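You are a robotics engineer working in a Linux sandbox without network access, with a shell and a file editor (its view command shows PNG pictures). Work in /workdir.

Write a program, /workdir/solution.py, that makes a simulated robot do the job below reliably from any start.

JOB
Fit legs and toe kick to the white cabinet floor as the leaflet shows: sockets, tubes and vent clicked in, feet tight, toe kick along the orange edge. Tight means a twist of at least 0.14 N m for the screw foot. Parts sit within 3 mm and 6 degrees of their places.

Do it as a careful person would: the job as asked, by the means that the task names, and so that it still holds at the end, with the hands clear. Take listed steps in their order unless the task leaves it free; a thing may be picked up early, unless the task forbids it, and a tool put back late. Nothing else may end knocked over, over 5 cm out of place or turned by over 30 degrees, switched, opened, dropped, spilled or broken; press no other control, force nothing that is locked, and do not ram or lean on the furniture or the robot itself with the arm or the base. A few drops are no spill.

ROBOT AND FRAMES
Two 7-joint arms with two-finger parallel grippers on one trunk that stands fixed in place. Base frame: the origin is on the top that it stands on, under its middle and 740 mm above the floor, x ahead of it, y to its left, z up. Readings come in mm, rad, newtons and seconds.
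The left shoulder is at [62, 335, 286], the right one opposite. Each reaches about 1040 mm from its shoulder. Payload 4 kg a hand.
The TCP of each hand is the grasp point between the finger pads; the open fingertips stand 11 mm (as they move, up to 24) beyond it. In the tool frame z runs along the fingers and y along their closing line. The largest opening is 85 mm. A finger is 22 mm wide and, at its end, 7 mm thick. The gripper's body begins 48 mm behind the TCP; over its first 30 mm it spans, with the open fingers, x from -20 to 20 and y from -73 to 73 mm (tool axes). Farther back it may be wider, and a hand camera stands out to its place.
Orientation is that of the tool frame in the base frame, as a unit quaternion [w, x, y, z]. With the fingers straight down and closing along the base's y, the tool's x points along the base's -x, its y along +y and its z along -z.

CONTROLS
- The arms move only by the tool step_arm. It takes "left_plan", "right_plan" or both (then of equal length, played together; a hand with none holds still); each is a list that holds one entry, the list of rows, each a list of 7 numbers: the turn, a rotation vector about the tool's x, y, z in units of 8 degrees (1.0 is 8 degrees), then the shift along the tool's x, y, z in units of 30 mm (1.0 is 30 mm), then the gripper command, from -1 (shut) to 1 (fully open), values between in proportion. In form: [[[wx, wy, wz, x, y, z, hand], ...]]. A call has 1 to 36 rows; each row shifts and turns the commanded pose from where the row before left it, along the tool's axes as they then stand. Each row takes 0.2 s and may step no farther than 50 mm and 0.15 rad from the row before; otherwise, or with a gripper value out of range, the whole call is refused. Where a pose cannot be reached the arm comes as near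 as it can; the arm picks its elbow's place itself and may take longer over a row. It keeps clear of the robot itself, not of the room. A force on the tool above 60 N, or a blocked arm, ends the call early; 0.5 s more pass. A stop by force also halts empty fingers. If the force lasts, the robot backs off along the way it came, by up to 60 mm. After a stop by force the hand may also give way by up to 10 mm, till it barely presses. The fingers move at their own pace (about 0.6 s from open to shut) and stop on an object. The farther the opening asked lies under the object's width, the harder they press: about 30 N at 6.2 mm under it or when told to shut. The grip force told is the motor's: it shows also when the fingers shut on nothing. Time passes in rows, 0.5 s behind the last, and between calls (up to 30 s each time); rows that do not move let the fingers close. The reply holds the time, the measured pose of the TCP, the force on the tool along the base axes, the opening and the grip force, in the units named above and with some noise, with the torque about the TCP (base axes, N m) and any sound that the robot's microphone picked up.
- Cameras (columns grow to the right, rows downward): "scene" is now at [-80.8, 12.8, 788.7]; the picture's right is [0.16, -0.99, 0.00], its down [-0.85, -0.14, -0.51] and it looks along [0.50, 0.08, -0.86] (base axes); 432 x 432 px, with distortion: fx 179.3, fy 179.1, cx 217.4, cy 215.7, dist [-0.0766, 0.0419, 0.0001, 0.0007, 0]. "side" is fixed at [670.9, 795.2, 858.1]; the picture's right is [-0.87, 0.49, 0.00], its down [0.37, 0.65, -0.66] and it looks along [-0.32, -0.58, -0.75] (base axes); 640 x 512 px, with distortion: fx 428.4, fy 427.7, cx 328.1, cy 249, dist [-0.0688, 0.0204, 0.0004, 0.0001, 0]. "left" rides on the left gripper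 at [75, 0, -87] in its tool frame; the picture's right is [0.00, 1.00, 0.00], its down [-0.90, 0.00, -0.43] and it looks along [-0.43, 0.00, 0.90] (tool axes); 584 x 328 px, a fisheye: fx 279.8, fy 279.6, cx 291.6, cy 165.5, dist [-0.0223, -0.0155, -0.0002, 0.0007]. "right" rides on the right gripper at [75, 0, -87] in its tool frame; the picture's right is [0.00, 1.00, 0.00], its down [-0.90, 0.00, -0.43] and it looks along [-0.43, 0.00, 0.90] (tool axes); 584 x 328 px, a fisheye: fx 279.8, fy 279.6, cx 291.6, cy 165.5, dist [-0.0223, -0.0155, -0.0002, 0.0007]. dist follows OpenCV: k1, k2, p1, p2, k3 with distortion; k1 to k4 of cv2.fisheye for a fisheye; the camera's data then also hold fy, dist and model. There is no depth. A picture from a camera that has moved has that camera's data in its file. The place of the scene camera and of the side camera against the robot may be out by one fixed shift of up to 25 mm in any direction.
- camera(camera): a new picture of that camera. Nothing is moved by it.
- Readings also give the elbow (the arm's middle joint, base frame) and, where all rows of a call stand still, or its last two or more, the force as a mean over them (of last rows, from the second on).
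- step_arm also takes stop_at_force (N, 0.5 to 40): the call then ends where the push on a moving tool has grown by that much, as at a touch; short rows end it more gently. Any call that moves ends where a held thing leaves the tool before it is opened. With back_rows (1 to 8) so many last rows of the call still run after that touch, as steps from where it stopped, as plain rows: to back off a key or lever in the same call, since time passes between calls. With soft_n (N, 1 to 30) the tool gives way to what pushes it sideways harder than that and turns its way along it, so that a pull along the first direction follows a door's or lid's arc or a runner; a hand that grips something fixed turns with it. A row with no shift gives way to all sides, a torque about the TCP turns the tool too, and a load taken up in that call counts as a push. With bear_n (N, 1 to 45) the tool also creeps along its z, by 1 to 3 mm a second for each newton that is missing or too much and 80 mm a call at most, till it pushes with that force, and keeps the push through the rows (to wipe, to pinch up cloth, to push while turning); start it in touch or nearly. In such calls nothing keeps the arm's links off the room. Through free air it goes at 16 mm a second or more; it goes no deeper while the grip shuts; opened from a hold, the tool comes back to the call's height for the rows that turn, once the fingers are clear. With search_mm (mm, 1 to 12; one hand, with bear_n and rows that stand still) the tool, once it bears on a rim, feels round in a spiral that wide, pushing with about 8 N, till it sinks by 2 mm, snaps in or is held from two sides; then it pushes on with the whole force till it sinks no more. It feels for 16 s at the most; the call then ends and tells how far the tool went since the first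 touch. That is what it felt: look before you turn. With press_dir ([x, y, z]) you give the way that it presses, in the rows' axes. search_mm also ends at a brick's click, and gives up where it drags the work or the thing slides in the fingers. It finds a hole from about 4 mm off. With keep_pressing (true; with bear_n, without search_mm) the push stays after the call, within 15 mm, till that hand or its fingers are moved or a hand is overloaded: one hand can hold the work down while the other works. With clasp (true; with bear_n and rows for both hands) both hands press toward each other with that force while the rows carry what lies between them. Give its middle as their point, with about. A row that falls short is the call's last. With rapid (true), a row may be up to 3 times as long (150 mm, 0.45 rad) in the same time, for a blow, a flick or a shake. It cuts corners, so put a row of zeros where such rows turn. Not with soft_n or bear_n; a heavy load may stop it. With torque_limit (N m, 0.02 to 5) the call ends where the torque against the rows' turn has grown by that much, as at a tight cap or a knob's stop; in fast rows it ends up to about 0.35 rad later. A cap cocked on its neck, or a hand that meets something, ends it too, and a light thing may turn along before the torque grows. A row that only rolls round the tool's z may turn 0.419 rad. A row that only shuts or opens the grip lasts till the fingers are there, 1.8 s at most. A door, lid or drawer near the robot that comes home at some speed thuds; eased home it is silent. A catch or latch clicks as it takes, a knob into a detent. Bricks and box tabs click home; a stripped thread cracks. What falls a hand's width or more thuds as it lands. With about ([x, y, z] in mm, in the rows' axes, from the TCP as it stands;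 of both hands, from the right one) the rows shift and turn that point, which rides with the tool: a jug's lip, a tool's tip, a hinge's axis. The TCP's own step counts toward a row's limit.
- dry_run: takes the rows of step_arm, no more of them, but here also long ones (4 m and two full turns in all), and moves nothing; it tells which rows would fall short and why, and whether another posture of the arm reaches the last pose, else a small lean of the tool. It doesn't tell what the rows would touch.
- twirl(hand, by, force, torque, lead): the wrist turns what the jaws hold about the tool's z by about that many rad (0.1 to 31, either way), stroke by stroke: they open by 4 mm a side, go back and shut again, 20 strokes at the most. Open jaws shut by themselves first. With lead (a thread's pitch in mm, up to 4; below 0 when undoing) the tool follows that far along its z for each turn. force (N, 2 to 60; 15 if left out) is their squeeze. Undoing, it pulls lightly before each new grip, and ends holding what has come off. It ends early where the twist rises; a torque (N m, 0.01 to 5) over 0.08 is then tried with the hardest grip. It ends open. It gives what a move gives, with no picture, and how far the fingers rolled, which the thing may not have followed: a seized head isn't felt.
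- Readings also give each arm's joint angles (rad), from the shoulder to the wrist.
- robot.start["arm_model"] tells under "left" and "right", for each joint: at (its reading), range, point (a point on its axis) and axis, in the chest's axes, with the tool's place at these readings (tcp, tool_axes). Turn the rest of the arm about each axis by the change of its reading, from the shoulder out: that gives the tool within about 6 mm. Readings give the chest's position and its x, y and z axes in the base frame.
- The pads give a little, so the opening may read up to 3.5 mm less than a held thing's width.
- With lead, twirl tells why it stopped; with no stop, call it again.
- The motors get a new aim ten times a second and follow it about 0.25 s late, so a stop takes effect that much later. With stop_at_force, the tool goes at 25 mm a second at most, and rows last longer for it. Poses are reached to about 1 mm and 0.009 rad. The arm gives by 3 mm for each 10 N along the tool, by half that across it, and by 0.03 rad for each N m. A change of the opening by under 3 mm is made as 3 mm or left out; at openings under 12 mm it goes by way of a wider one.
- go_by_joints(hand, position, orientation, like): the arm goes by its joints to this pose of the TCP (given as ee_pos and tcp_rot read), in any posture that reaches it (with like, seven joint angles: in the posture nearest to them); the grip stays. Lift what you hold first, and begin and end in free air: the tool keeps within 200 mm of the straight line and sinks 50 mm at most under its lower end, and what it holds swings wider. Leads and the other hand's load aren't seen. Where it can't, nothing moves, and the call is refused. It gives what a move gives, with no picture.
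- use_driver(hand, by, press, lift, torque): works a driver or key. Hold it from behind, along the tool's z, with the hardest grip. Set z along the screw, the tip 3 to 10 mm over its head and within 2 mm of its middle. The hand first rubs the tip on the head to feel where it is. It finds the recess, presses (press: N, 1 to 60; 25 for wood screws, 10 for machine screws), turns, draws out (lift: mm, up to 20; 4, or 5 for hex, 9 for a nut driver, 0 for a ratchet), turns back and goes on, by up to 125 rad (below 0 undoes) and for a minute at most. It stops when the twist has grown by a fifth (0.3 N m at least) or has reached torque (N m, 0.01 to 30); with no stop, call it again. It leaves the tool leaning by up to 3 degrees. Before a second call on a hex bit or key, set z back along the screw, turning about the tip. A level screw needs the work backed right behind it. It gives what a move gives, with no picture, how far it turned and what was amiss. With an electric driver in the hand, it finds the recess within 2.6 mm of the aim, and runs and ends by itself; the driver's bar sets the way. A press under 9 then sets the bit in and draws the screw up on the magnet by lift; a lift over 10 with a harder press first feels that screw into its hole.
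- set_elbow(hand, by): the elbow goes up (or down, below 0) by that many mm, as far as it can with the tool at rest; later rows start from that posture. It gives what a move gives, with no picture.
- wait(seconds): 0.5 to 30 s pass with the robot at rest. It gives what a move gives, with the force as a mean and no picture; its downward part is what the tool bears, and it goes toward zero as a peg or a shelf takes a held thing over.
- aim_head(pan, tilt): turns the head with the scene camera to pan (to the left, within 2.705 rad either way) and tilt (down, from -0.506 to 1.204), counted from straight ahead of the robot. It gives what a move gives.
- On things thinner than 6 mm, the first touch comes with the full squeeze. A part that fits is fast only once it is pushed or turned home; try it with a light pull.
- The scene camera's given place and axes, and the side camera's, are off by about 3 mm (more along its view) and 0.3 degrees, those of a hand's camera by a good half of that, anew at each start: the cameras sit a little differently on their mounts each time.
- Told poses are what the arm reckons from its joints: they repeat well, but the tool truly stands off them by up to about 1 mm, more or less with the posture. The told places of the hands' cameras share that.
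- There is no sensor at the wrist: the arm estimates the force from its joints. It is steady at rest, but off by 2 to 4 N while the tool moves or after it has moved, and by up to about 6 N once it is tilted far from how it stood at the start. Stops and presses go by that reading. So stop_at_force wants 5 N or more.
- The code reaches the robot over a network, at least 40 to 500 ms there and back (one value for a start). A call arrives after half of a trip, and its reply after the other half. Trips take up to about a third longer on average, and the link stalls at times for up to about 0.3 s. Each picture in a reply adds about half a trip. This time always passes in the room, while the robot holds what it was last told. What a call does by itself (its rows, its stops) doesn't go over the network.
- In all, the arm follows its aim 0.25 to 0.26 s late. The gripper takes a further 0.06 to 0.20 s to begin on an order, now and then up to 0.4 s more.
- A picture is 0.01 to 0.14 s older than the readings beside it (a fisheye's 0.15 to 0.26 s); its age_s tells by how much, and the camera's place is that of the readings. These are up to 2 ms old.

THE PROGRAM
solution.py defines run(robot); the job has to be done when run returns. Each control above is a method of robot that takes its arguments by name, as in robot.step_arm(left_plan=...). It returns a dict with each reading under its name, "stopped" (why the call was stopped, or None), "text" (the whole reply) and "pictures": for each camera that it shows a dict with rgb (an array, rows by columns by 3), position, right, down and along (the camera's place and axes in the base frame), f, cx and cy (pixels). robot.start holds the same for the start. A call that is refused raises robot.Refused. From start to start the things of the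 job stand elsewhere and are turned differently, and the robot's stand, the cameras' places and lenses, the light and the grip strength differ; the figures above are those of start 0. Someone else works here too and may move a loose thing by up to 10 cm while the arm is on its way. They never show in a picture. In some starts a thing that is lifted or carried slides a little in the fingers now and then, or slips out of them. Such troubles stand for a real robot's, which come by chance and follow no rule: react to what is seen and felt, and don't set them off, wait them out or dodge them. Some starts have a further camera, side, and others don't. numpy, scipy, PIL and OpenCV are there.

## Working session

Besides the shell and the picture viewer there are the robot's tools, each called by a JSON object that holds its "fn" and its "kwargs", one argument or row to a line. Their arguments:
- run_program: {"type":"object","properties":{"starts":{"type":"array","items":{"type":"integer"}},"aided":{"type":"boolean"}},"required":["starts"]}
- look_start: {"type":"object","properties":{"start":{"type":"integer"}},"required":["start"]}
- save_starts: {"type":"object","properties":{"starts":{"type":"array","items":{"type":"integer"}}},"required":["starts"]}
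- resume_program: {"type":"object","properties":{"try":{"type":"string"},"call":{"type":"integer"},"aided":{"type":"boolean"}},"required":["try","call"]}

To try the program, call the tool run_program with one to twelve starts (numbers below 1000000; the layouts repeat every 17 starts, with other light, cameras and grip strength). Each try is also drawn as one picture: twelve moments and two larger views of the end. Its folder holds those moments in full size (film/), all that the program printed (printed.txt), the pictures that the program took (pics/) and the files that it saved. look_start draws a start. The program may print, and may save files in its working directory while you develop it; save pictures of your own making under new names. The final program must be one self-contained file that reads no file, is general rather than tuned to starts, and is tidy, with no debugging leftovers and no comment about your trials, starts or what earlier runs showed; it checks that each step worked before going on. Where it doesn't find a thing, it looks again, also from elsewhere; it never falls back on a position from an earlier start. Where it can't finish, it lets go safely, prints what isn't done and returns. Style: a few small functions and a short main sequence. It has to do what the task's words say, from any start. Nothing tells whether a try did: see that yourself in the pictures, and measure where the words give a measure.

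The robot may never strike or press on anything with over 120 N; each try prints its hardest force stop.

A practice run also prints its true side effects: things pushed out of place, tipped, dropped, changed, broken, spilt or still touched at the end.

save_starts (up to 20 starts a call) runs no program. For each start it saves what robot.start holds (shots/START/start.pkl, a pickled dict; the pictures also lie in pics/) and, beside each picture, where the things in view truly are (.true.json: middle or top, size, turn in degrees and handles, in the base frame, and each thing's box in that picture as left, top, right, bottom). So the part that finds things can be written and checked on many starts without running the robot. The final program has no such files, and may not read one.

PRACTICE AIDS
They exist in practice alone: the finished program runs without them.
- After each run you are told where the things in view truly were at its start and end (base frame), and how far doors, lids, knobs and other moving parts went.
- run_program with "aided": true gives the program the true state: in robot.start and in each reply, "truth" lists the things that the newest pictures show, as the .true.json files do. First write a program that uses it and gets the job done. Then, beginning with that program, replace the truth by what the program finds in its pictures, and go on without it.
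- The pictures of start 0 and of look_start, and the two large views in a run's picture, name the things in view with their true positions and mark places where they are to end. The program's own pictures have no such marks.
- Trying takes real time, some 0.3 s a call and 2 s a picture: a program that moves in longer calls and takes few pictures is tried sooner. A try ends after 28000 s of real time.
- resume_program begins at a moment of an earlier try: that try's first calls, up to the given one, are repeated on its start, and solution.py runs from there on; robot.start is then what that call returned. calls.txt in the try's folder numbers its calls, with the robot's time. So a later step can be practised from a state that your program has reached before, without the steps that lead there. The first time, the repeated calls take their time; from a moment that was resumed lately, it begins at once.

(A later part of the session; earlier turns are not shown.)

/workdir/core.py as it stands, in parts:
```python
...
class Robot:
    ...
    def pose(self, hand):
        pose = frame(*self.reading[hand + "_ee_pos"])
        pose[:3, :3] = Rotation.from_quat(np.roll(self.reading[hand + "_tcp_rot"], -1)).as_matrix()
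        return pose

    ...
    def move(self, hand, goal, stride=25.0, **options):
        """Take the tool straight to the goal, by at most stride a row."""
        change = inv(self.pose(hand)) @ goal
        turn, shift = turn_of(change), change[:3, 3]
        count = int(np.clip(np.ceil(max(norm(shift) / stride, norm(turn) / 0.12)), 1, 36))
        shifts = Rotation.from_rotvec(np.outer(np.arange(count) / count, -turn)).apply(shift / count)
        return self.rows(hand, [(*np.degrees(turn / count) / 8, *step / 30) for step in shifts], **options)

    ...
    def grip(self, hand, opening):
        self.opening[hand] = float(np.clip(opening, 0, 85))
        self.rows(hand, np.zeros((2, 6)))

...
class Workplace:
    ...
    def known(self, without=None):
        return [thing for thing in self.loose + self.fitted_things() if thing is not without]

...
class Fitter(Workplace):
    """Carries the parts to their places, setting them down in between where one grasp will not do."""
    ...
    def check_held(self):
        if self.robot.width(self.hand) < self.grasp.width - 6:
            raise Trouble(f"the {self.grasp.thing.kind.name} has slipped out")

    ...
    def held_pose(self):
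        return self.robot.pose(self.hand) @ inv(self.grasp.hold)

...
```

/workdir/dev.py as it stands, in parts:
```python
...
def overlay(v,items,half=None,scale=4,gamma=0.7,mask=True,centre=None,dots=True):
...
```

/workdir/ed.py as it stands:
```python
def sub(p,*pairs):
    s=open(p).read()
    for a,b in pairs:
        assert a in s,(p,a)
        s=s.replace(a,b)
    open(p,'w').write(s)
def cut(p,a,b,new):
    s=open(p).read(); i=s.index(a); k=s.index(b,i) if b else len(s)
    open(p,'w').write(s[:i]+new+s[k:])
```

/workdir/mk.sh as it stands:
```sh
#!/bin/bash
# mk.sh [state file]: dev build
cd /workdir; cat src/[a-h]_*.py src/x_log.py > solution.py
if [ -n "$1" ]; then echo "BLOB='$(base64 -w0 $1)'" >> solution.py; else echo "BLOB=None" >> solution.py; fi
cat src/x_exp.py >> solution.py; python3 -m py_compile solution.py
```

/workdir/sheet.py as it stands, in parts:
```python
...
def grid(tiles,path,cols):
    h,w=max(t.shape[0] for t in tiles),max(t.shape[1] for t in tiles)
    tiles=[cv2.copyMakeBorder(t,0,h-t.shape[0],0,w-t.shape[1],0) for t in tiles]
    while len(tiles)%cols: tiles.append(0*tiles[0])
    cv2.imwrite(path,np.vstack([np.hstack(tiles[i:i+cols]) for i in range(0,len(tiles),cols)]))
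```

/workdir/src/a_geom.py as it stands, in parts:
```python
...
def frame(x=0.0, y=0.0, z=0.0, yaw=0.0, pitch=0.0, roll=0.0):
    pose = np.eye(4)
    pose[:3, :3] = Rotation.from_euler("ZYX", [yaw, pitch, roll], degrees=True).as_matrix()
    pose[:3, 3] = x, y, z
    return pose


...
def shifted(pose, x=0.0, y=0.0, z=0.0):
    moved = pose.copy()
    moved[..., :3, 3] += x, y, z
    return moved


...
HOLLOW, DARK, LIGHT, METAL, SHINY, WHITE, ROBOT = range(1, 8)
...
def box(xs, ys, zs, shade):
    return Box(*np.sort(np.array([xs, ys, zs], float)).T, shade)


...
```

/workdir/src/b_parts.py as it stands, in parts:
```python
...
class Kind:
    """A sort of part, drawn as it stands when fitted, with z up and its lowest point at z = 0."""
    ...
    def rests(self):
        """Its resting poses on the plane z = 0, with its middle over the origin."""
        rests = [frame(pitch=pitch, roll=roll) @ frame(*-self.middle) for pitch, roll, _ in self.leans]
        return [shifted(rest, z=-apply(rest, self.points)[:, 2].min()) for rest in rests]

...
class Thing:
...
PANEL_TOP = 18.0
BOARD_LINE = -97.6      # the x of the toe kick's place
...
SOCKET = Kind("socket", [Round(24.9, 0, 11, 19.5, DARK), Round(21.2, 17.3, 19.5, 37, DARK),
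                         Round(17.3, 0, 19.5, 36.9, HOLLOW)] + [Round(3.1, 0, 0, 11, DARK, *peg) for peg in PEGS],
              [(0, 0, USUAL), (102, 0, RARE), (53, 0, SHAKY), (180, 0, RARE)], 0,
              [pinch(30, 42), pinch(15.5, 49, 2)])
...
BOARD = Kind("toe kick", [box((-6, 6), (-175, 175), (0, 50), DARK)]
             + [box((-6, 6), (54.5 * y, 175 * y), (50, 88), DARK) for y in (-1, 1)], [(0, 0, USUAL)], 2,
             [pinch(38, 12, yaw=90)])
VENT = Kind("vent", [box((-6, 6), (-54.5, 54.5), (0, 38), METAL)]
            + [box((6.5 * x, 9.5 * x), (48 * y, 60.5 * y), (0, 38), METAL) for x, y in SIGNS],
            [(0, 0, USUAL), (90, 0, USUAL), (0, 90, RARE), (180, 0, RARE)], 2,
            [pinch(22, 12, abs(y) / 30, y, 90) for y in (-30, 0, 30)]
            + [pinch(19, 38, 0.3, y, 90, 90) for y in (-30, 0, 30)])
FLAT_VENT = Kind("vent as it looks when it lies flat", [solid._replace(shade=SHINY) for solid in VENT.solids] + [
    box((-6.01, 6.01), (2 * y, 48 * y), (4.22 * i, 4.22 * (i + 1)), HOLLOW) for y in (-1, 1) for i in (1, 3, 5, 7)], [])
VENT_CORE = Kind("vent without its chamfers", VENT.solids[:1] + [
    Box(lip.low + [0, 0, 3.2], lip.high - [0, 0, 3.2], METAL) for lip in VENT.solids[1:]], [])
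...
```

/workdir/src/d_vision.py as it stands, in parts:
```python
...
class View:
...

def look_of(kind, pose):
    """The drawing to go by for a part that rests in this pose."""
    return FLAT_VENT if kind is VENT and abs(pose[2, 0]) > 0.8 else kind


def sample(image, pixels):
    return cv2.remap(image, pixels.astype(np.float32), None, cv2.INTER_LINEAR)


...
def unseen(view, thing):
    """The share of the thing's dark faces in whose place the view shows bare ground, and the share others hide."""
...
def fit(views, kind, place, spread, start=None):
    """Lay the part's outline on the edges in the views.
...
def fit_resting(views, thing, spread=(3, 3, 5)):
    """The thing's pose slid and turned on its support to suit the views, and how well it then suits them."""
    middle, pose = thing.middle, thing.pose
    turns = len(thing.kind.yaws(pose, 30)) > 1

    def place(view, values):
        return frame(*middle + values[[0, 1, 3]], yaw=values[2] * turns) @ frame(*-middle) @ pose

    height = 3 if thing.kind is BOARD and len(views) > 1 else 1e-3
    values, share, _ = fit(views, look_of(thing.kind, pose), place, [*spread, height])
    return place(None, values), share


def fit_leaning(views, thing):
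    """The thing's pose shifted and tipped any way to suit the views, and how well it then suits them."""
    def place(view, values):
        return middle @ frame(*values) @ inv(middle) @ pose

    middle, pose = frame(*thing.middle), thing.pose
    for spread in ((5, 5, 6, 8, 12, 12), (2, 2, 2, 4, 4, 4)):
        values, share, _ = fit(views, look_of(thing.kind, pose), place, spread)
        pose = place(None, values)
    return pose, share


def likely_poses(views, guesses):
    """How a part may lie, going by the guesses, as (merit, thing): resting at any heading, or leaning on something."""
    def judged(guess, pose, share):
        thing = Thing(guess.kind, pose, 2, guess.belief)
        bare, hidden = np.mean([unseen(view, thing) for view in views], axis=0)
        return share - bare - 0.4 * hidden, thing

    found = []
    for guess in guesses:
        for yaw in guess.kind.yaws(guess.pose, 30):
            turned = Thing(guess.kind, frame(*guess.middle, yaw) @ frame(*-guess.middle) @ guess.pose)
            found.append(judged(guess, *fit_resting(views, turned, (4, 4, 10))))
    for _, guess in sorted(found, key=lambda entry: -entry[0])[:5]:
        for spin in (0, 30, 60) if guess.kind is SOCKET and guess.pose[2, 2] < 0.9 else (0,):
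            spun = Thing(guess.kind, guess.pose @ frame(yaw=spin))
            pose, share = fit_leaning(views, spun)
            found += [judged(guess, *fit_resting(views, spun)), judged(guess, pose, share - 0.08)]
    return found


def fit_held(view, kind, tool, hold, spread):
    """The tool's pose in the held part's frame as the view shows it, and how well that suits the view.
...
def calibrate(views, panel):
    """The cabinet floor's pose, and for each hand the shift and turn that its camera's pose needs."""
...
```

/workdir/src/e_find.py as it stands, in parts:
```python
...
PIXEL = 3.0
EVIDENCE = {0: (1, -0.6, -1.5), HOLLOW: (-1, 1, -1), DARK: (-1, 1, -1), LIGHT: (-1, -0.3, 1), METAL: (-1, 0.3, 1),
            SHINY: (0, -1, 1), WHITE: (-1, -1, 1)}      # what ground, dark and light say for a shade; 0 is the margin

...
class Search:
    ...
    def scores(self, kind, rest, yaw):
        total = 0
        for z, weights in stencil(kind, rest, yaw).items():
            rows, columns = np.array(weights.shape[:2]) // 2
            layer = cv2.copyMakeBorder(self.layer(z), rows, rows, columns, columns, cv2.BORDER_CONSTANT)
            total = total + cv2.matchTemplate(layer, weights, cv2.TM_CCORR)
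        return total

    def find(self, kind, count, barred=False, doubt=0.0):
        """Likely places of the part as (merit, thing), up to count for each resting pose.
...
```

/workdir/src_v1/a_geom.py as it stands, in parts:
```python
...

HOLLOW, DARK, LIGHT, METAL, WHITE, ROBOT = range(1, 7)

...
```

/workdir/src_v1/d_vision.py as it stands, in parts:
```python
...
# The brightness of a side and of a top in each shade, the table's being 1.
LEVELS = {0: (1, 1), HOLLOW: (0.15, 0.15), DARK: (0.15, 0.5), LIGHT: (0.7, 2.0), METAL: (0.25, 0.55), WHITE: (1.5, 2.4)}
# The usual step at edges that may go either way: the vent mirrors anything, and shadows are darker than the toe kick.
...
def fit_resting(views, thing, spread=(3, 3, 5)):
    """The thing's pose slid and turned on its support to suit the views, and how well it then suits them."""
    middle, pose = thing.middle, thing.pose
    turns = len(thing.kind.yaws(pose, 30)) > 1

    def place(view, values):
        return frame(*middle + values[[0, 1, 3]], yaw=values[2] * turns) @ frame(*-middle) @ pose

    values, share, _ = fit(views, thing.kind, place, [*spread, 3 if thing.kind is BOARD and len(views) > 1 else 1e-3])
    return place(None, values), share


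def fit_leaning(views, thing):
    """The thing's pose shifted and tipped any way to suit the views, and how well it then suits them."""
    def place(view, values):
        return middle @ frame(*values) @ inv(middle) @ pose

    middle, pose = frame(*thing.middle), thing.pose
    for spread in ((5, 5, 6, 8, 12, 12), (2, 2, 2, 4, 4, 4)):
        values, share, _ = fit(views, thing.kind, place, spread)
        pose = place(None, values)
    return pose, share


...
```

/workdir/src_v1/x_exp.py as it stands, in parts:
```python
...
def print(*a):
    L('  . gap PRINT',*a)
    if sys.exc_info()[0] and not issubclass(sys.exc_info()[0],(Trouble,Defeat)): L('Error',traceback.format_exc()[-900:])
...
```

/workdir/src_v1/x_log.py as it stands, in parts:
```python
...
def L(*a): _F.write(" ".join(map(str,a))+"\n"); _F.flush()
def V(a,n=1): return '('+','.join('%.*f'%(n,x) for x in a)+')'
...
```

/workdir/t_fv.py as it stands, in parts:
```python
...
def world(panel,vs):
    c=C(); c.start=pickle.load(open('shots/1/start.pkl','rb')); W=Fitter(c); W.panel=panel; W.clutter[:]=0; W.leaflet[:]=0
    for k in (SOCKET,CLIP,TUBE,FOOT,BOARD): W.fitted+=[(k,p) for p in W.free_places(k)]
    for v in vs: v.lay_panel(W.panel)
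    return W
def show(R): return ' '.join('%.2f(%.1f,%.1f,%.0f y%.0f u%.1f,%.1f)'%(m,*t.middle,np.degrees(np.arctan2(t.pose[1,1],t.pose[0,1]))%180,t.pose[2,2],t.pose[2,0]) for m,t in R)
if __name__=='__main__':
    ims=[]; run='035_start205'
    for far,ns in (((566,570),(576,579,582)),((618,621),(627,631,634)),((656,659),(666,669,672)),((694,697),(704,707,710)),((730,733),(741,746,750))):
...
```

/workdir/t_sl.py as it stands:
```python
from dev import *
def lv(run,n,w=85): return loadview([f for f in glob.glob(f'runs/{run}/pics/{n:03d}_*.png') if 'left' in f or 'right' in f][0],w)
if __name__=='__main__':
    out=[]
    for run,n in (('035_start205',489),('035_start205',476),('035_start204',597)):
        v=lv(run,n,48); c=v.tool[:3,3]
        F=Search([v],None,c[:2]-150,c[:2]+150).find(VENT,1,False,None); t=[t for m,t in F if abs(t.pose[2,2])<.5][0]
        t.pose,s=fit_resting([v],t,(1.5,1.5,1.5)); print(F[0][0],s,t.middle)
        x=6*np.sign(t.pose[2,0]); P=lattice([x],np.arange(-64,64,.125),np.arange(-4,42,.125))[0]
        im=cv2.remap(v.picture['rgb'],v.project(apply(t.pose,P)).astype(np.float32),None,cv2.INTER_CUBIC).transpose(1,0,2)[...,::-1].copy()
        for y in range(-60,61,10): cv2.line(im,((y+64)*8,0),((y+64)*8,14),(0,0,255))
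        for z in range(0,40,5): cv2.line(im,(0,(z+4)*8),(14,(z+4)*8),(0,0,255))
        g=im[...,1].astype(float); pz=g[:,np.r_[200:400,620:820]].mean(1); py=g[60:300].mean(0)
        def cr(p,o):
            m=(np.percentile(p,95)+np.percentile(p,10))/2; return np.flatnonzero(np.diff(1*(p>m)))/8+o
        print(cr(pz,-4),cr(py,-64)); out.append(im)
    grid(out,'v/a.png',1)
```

View /workdir/v/a.png

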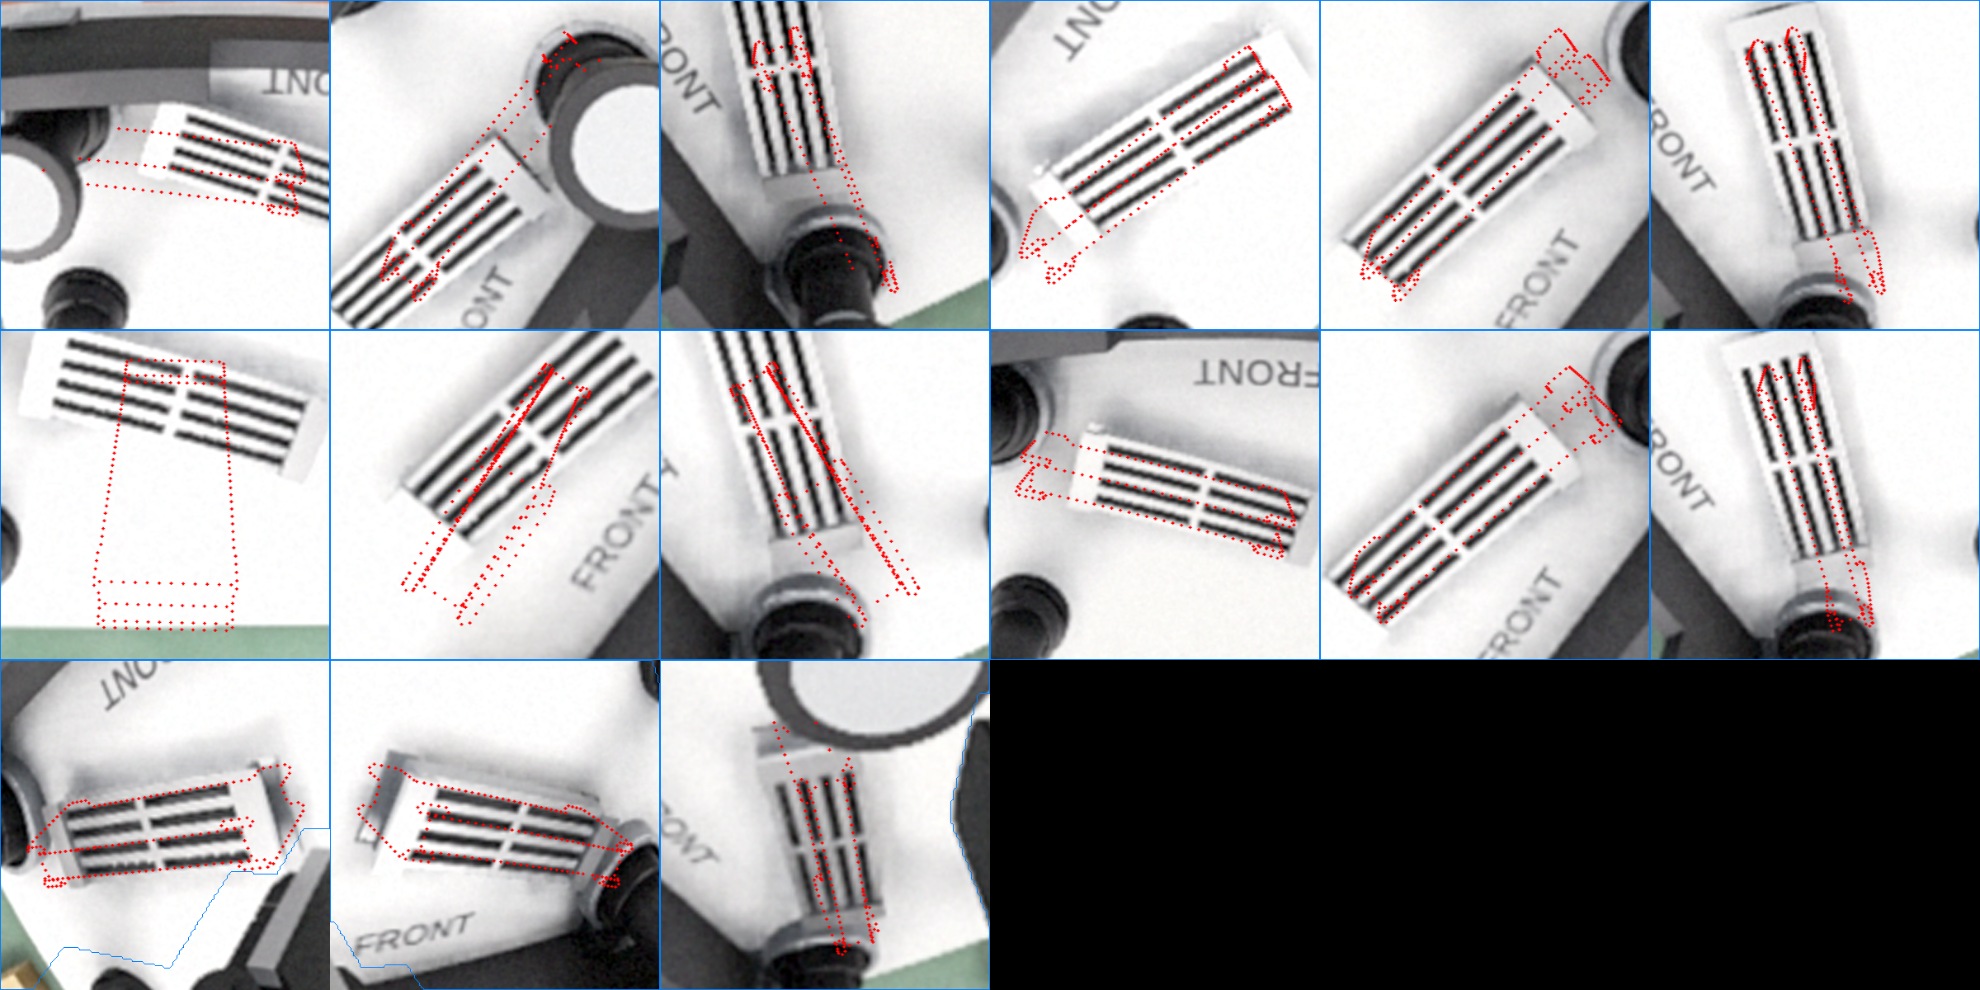

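```bash
cd /workdir && cat > t_fv2.py <<'E'
from t_fv import *
run='035_start205'; ims=[]
for ns,g in (((576,579,582),(255,135,65)),((627,631,634),(272,143,74)),((741,746,750),(272,143,74))):
    vs=[lv(run,n) for n in ns]; W=world(frame(273.5,171,0,1),vs)
    for v in vs: v.scene=W.known()
    t=Thing(VENT,frame(g[0],g[1],18,g[2]-90)@VENT.rests[1])
    for sp in ((6,6,10),(2,2,2)):
        t.pose,s=fit_resting(vs,t,sp); print(show([(s,t)]),[np.round(unseen(v,t),2) for v in vs])
    ims+=[cv2.resize(overlay(v,[(FLAT_VENT,t.pose)]),(500,500)) for v in vs]
grid(ims,'v/a.png',3)
E
python3 t_fv2.py
```

```text
0.44(244.7,147.1,28 y71 u0.0,-1.0) [array([0.33, 0.01]), array([0.02, 0.  ]), array([0.03, 0.  ])]
0.45(244.6,147.1,28 y71 u0.0,-1.0) [array([0.33, 0.01]), array([0.02, 0.  ]), array([0.03, 0.  ])]
0.43(261.2,143.3,28 y74 u0.0,-1.0) [array([0.41, 0.  ]), array([0.05, 0.  ]), array([0.01, 0.  ])]
0.43(261.2,143.3,28 y74 u0.0,-1.0) [array([0.41, 0.  ]), array([0.05, 0.  ]), array([0.01, 0.  ])]
0.50(261.4,147.0,28 y74 u0.0,-1.0) [array([0.2, 0. ]), array([0., 0.]), array([0.  , 0.13])]
0.50(261.4,147.0,28 y74 u0.0,-1.0) [array([0.2, 0. ]), array([0., 0.]), array([0.  , 0.13])]
```

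View /workdir/v/a.png

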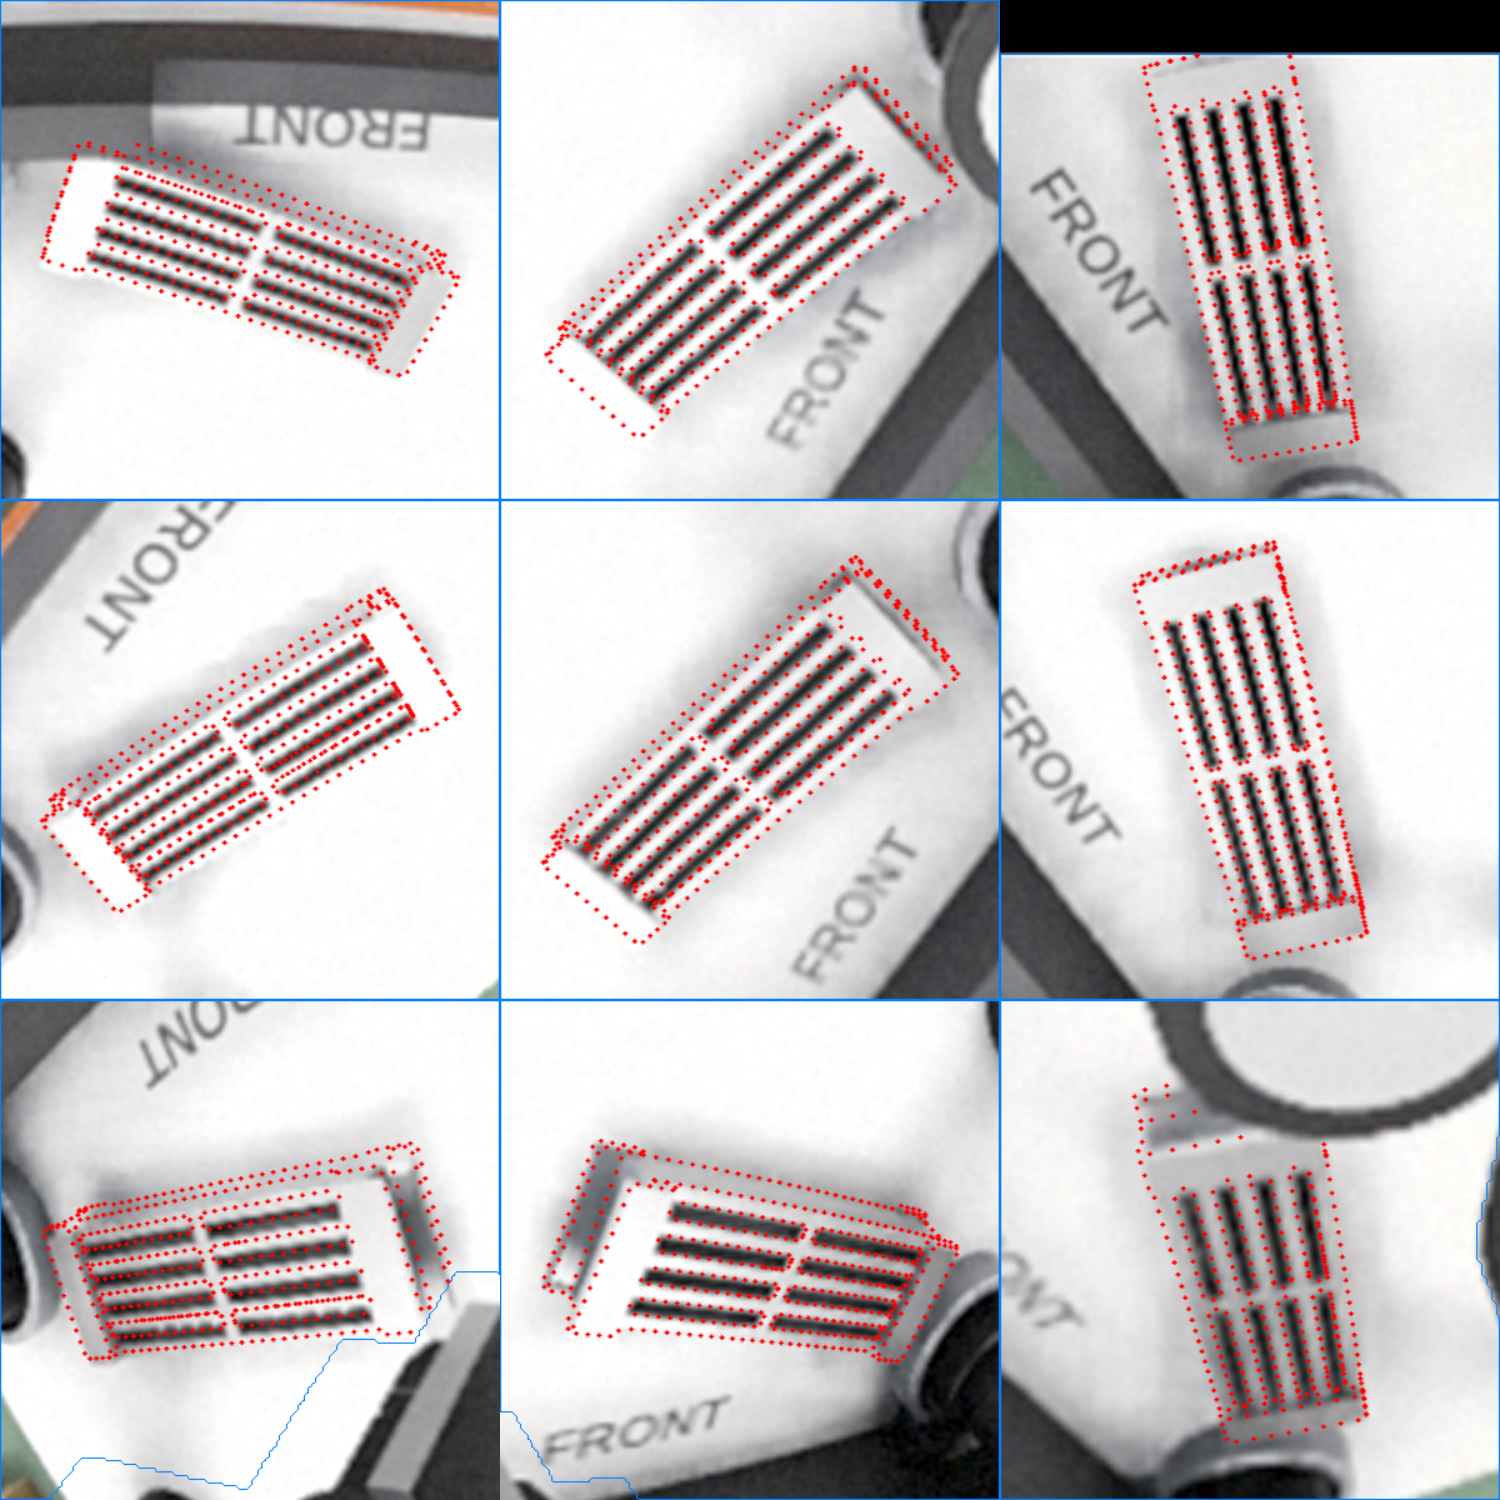

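```bash
cd /workdir && cp src_v1/[a-h]_* src/ && python3 - <<'E'
from ed import *
sub('src/a_geom.py',('HOLLOW, DARK, LIGHT, METAL, WHITE, ROBOT = range(1, 7)','GROUND, HOLLOW, SLOT, DARK, LIGHT, METAL, WHITE, ROBOT = range(8)'))
sub('src/b_parts.py',('''VENT_CORE = Kind(''','''VENT_SLOTS = Kind("vent of which only the slots show", [solid._replace(shade=GROUND) for solid in VENT.solids] + [
    box((-6.01, 6.01), (2 * y, 48 * y), (4.22 * i, 4.22 * (i + 1)), SLOT) for y in (-1, 1) for i in (1, 3, 5, 7)],
    VENT.leans)
VENT_CORE = Kind('''))
sub('src/d_vision.py',('''LEVELS = {0: (1, 1), HOLLOW: (0.15, 0.15), DARK: (0.15, 0.5), LIGHT: (0.7, 2.0), METAL: (0.25, 0.55), WHITE: (1.5, 2.4)}''','''LEVELS = {GROUND: (1, 1), HOLLOW: (0.15, 0.15), SLOT: (0.5, 0.5), DARK: (0.15, 0.5), LIGHT: (0.7, 2.0),
          METAL: (0.25, 0.55), WHITE: (1.5, 2.4)}'''),
('''def sample(image, pixels):''','''def look_of(kind, pose):
    """What shows of a part that rests at this pose: a vent flat on the cabinet floor is as white as that."""
    return VENT_SLOTS if kind is VENT and abs(pose[2, 0]) > 0.8 and pose[2, 3] > PANEL_TOP else kind


def sample(image, pixels):'''),
('''    values, share, _ = fit(views, thing.kind, place, [*spread, 3 if thing.kind is BOARD and len(views) > 1 else 1e-3])
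''','''    height = 3 if thing.kind is BOARD and len(views) > 1 else 1e-3
    values, share, _ = fit(views, look_of(thing.kind, pose), place, [*spread, height])
'''),
('''        values, share, _ = fit(views, thing.kind, place, spread)
        pose''','''        values, share, _ = fit(views, look_of(thing.kind, pose), place, spread)
        pose'''))
sub('src/e_find.py',('''EVIDENCE = {0: (1, -0.6, -1.5), HOLLOW: (-1, 1, -1), DARK: (-1, 1, -1), LIGHT: (-1, -0.3, 1), METAL: (-1, 0.3, 1),
            WHITE: (-1, -1, 1)}   # what ground, dark and light say for a shade; 0 is the margin round a part''','''# What the sight of ground, of dark and of light says for each shade.
EVIDENCE = {GROUND: (1, -0.6, -1.5), SLOT: (-1, 1, 1), DARK: (-1, 1, -1), LIGHT: (-1, -0.3, 1), METAL: (-1, 0.3, 1),
            WHITE: (-1, -1, 1)}'''),
('''            total = total + cv2.matchTemplate(layer, weights, cv2.TM_CCORR)
        return total
''','''            total = total + cv2.matchTemplate(layer, weights, cv2.TM_CCORR)
        look = look_of(kind, shifted(kind.rests[rest], z=PANEL_TOP))
        return total if look is kind else np.where(self.support, self.scores(look, rest, yaw), total)
'''))
E
cat >> t_sl.py <<'E'
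_CAL={}
def calib(run,panel,ns):
    vs=[lv(run,n) for n in ns]; _CAL[run]=calibrate(vs,panel)[1]
_lv=lv
def lv(run,n,w=85):
    v=_lv(run,n,w)
    if run in _CAL: v.pose=v.pose@_CAL[run][v.hand]
    return v
E
sed -i "s/ims=\[\]; run='035_start205'/ims=[]; run='035_start205'; calib(run,frame(274,170,0,0),(59,63,70,74,12,16,53,49))/" t_fv.py; python3 t_fv.py
```

```text
far 0.67(227.8,113.2,79 y109 u0.0,0.0) 0.59(168.3,-10.4,27 y89 u0.0,-1.0) 0.56(162.4,347.8,27 y90 u0.0,-1.0) 0.56(198.5,258.0,28 y39 u0.0,-1.0)
  near 0.98(252.6,142.0,27 y71 u0.0,-1.0) 0.64(250.0,104.1,37 y90 u1.0,0.0) 0.54(249.9,104.1,37 y90 u-1.0,-0.0) 0.28(236.4,80.9,78 y111 u0.0,0.0)
  best 0.98(245.2,146.8,27 y71 u0.0,-1.0) 0.98(245.2,146.7,27 y71 u0.0,-1.0) 0.97(245.2,146.7,27 y71 u0.0,-1.0) | other 0.52(242.7,109.1,37 y81 u1.0,0.0) 0.51(242.8,109.5,37 y81 u-1.0,-0.0) 21s
far 0.98(258.4,159.8,28 y74 u0.0,-1.0) 0.87(261.2,136.5,78 y82 u0.0,0.0) 0.69(163.0,24.2,27 y91 u0.0,-1.0) 0.64(158.8,341.7,28 y90 u0.0,-1.0)
  near 1.20(270.5,142.4,28 y74 u0.0,-1.0) 0.29(284.7,142.4,37 y74 u1.0,0.0) 0.29(230.1,154.7,79 y172 u0.0,0.0) 0.19(284.7,142.4,37 y74 u-1.0,-0.0)
  best 0.96(262.4,144.7,28 y74 u0.0,-1.0) 0.96(262.4,144.7,28 y74 u0.0,-1.0) 0.96(262.4,144.7,28 y74 u0.0,-1.0) | other 0.72(266.6,159.4,28 y74 u0.0,-1.0) 0.72(266.6,159.4,28 y74 u0.0,-1.0) 23s
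far 1.19(254.6,146.4,27 y74 u0.0,-1.0) 0.92(266.6,135.7,78 y89 u0.0,0.0) 0.53(245.0,67.5,37 y65 u1.0,0.0) 0.51(153.5,31.0,19 y91 u1.0,0.0)
  near 1.20(270.8,142.7,27 y74 u0.0,-1.0) 0.56(274.3,128.5,37 y92 u1.0,0.0) 0.47(274.3,128.5,37 y92 u-1.0,-0.0) 0.26(231.1,162.0,79 y162 u0.0,0.0)
  best 0.98(262.6,145.0,27 y74 u0.0,-1.0) 0.98(262.6,145.0,27 y74 u0.0,-1.0) 0.98(262.6,145.0,27 y74 u0.0,-1.0) | other 0.48(259.9,124.4,33 y78 u-1.0,0.1) 0.47(264.1,127.6,37 y82 u-1.0,-0.0) 23s
far 1.19(254.7,146.4,28 y74 u0.0,-1.0) 1.00(269.4,139.1,79 y74 u0.0,0.0) 0.57(243.7,63.8,37 y70 u1.0,0.0) 0.51(153.1,31.9,19 y91 u1.0,0.0)
  near 1.19(270.8,142.8,28 y74 u0.0,-1.0) 0.55(274.8,126.9,37 y91 u1.0,0.0) 0.45(274.8,126.9,37 y91 u-1.0,-0.0) 0.30(234.6,170.3,78 y163 u0.0,0.0)
  best 0.98(262.7,145.1,28 y74 u0.0,-1.0) 0.98(262.7,145.1,28 y74 u0.0,-1.0) 0.98(262.7,145.1,28 y74 u0.0,-1.0) | other 0.48(263.0,126.5,37 y81 u1.0,0.0) 0.46(260.2,126.9,32 y77 u1.0,-0.1) 27s
far 0.90(274.6,155.4,28 y74 u0.0,-1.0) 0.59(151.7,333.8,19 y91 u1.0,0.0) 0.58(187.7,-22.6,9 y6 u0.0,-1.0) 0.57(155.2,-1.7,19 y89 u1.0,0.0)
  near 0.77(277.6,166.7,27 y74 u0.0,-1.0) 0.53(298.5,169.1,37 y65 u1.0,0.0) 0.43(298.5,169.0,37 y65 u-1.0,-0.0)
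  best 0.69(267.4,161.7,27 y74 u0.0,-1.0) 0.68(267.4,161.7,27 y74 u0.0,-1.0) 0.67(267.5,161.9,27 y74 u0.0,-1.0) | other 0.61(269.6,169.4,27 y74 u0.0,-1.0) 0.61(269.6,169.4,27 y74 u0.0,-1.0) 25s
```

View /workdir/v/a.png

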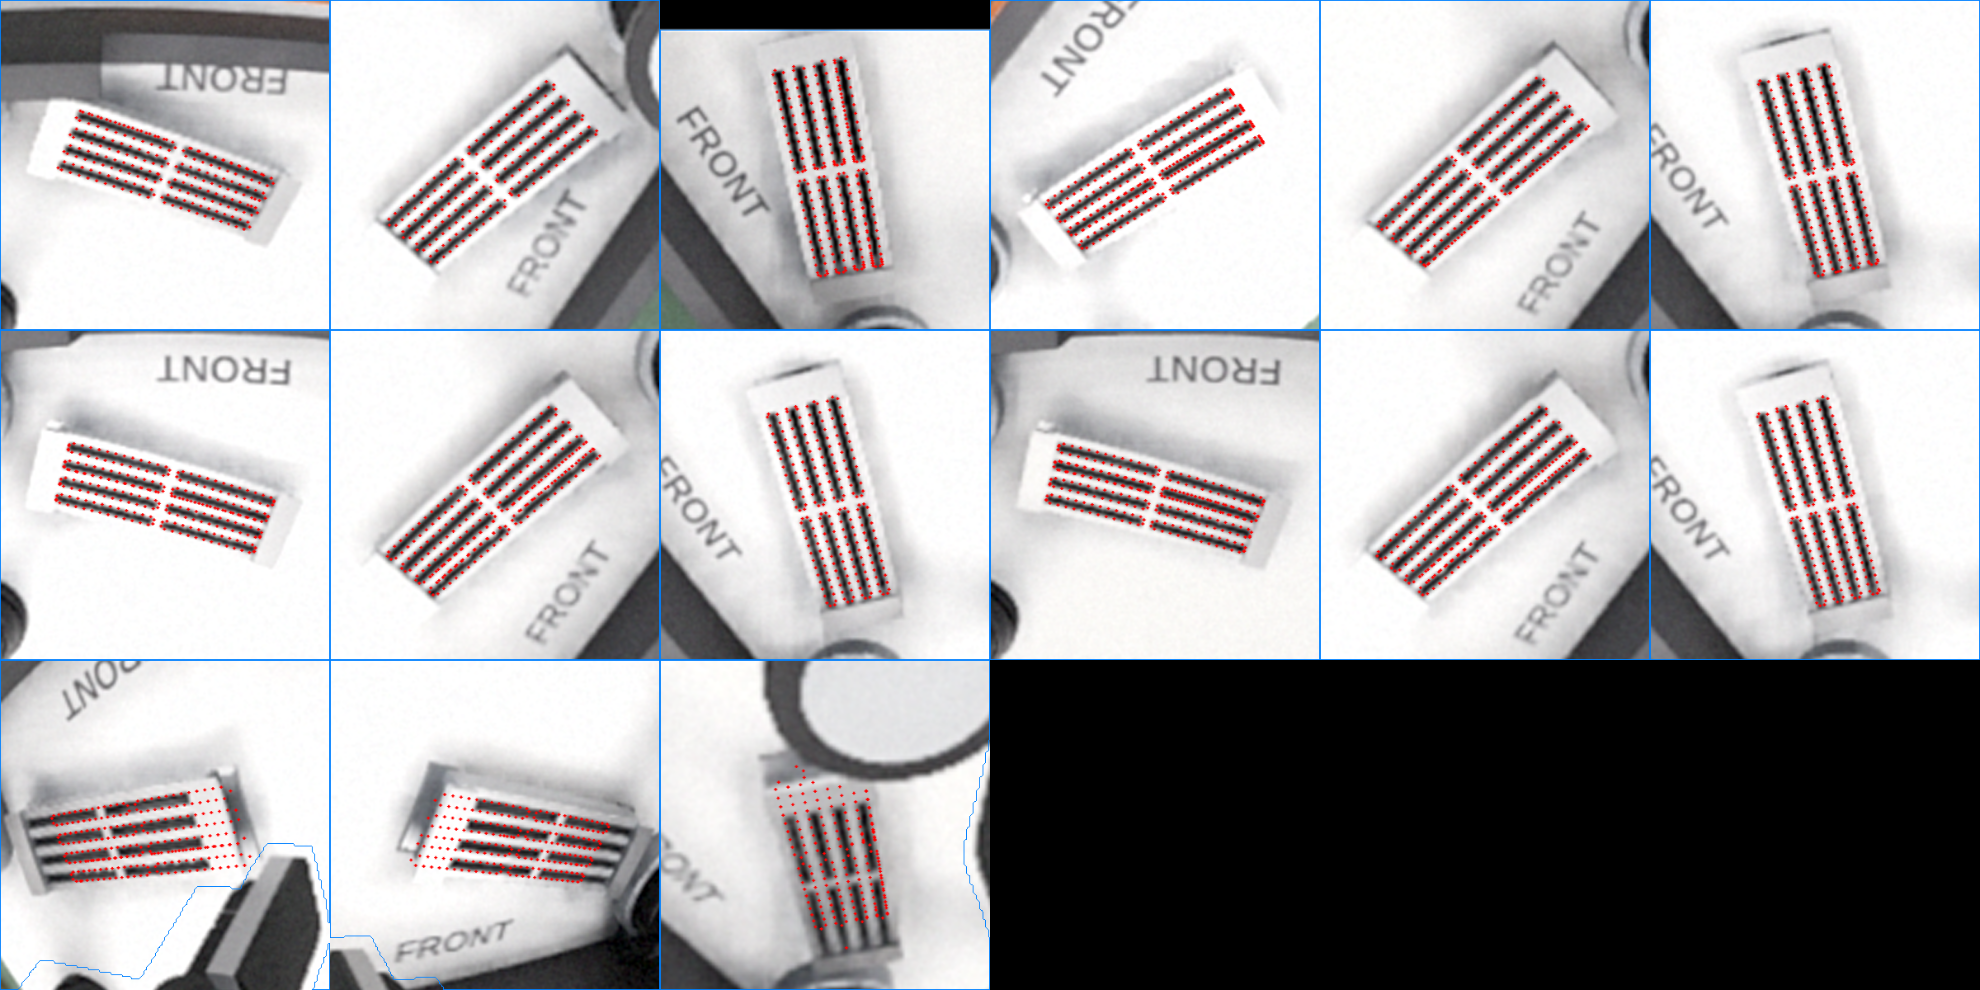

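```bash
cd /workdir && python3 - <<'E'
from ed import *
sub('src/d_vision.py',('''            found += [judged(guess, *fit_resting(views, spun)), judged(guess, pose, share - 0.08)]
''','''            spread = (10, 10, 1) if guess.kind is VENT else (3, 3, 5)       # its slots fit in several places
            found += [judged(guess, *fit_resting(views, spun, spread)), judged(guess, pose, share - 0.08)]
'''))
E
python3 t_fv.py | grep best; cat src/x_plain.py | tail -12; cat > src/x_vd.py <<'E'

_R=np.random.default_rng(int(time.time()*1000)%100000); _D={'n':0}
_ch=Fitter.check_hold
def _ch2(s,view,lifted=False):
    r,h=s.robot,s.hand
    if s.grasp.thing.kind is VENT and not lifted and _D['n']<2 and norm((inv(s.panel)@s.held_pose())[:2,3]-(BOARD_LINE,0))<10:
        _D['n']+=1; d=np.array([_R.uniform(0,170),_R.uniform(-150,150)]); L('  . gap INJECT vent at',V(d+(BOARD_LINE,0)))
        r.move(h,shifted(r.pose(h),*s.panel[:2,:2]@d*[0.6,1],35)@frame(yaw=_R.uniform(-60,60),pitch=_R.uniform(-15,15),roll=_R.uniform(-15,15)),stop_at_force=10)
        r.grip(h,s.grasp.width+14); r.grip(h,0); s.check_held()
    return _ch(s,view,lifted)
Fitter.check_hold=_ch2
E
cat src/x_plain.py src/x_vd.py > src/x_exp.py; ./mk.sh
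```

```text
  best 0.98(245.2,146.8,27 y71 u0.0,-1.0) 0.98(245.2,146.7,27 y71 u0.0,-1.0) 0.97(245.2,146.7,27 y71 u0.0,-1.0) | other 0.52(242.8,109.2,37 y81 u1.0,0.0) 0.51(241.1,109.7,37 y83 u-1.0,-0.0) 21s
  best 0.96(262.4,144.7,28 y74 u0.0,-1.0) 0.96(262.4,144.7,28 y74 u0.0,-1.0) 0.96(262.4,144.7,28 y74 u0.0,-1.0) | other 0.72(266.6,159.4,28 y74 u0.0,-1.0) 0.72(266.6,159.4,28 y74 u0.0,-1.0) 23s
  best 0.98(262.6,145.0,27 y74 u0.0,-1.0) 0.98(262.6,145.0,27 y74 u0.0,-1.0) 0.98(262.6,145.0,27 y74 u0.0,-1.0) | other 0.48(259.9,124.4,33 y78 u-1.0,0.1) 0.46(267.0,127.7,37 y85 u-1.0,-0.0) 23s
  best 0.98(262.7,145.1,28 y74 u0.0,-1.0) 0.98(262.7,145.1,28 y74 u0.0,-1.0) 0.98(262.7,145.1,28 y74 u0.0,-1.0) | other 0.46(260.2,126.9,32 y77 u1.0,-0.1) 0.46(260.4,121.7,37 y83 u1.0,0.0) 24s
  best 0.69(267.4,161.7,27 y74 u0.0,-1.0) 0.68(267.4,161.7,27 y74 u0.0,-1.0) 0.67(267.5,161.9,27 y74 u0.0,-1.0) | other 0.61(269.6,169.4,27 y74 u0.0,-1.0) 0.61(269.6,169.4,27 y74 u0.0,-1.0) 22s
Fitter.let_go=_lg2
wrap(Fitter,'measure_board',lambda r,s:'gap measured %s %s'%(V(dict(s.fitted)[BOARD][:3,3]),rel()))
def print(*a):
    L('  . gap PRINT',*a)
    if sys.exc_info()[0] and not issubclass(sys.exc_info()[0],(Trouble,Defeat)): L('Error',traceback.format_exc()[-900:])
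_run=run
def run(robot):
    if BLOB:
        j=restore(robot,BLOB); Workplace.get_bearings=lambda s:True; G['Fitter']=lambda r:j
    try: _run(robot); snapshot(_J[0])
    except Exception: L('Error',traceback.format_exc()[-600:])
    finish()
```

```bash
cd /workdir && python3 - <<'E'
from ed import *
cut('src/d_vision.py','''        for spin in (0, 30, 60) if guess.kind is SOCKET''','''    return found


def fit_held''','''        changes = [frame()]
        if guess.kind is SOCKET and guess.pose[2, 2] < 0.9:
            changes += [frame(yaw=30), frame(yaw=60)]
        if look_of(guess.kind, guess.pose) is VENT_SLOTS:
            changes += [frame(y=-14), frame(y=14)]
        for change in changes:
            changed = Thing(guess.kind, guess.pose @ change)
            pose, share = fit_leaning(views, changed)
            found += [judged(guess, *fit_resting(views, changed)), judged(guess, pose, share - 0.08)]
''')
E
sed -n '/^def likely_poses/,/^def fit_held/p' src/d_vision.py; python3 t_fv.py | grep best; ./mk.sh
```

```text
def likely_poses(views, guesses):
    """How a part may lie, going by the guesses, as (merit, thing): resting at any heading, or leaning on something."""
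    def judged(guess, pose, share):
        thing = Thing(guess.kind, pose, 2, guess.belief)
        bare, hidden = np.mean([unseen(view, thing) for view in views], axis=0)
        return share - bare - 0.4 * hidden, thing

    found = []
    for guess in guesses:
        for yaw in guess.kind.yaws(guess.pose, 30):
            turned = Thing(guess.kind, frame(*guess.middle, yaw) @ frame(*-guess.middle) @ guess.pose)
            found.append(judged(guess, *fit_resting(views, turned, (4, 4, 10))))
    for _, guess in sorted(found, key=lambda entry: -entry[0])[:5]:
        changes = [frame()]
        if guess.kind is SOCKET and guess.pose[2, 2] < 0.9:
            changes += [frame(yaw=30), frame(yaw=60)]
        if look_of(guess.kind, guess.pose) is VENT_SLOTS:
            changes += [frame(y=-14), frame(y=14)]
        for change in changes:
            changed = Thing(guess.kind, guess.pose @ change)
            pose, share = fit_leaning(views, changed)
            found += [judged(guess, *fit_resting(views, changed)), judged(guess, pose, share - 0.08)]
    return found


def fit_held(view, kind, tool, hold, spread):
  best 0.98(245.2,146.8,27 y71 u0.0,-1.0) 0.98(245.2,146.7,27 y71 u0.0,-1.0) 0.97(245.2,146.7,27 y71 u0.0,-1.0) | other 0.78(249.7,159.5,27 y71 u0.0,-1.0) 0.78(249.7,159.5,27 y71 u0.0,-1.0) 26s
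  best 0.96(262.4,144.7,28 y74 u0.0,-1.0) 0.96(262.4,144.7,28 y74 u0.0,-1.0) 0.96(262.4,144.7,28 y74 u0.0,-1.0) | other 0.73(259.4,134.2,28 y74 u0.0,-1.0) 0.72(259.4,134.2,28 y74 u0.0,-1.0) 38s
  best 0.98(262.6,145.0,27 y74 u0.0,-1.0) 0.98(262.6,145.0,27 y74 u0.0,-1.0) 0.98(262.6,145.0,27 y74 u0.0,-1.0) | other 0.72(259.1,132.6,27 y74 u0.0,-1.0) 0.72(259.1,132.7,27 y74 u0.0,-1.0) 32s
  best 0.98(262.7,145.1,28 y74 u0.0,-1.0) 0.98(262.7,145.1,28 y74 u0.0,-1.0) 0.98(262.7,145.1,28 y74 u0.0,-1.0) | other 0.72(266.8,159.6,28 y74 u0.0,-1.0) 0.72(266.8,159.6,28 y74 u0.0,-1.0) 32s
  best 0.92(262.7,145.0,27 y74 u0.0,-1.0) 0.92(262.7,145.0,27 y74 u0.0,-1.0) 0.84(262.5,144.5,27 y74 u0.0,-1.0) | other 0.71(266.3,157.7,27 y74 u0.0,-1.0) 0.71(266.3,157.7,27 y74 u0.0,-1.0) 31s
```

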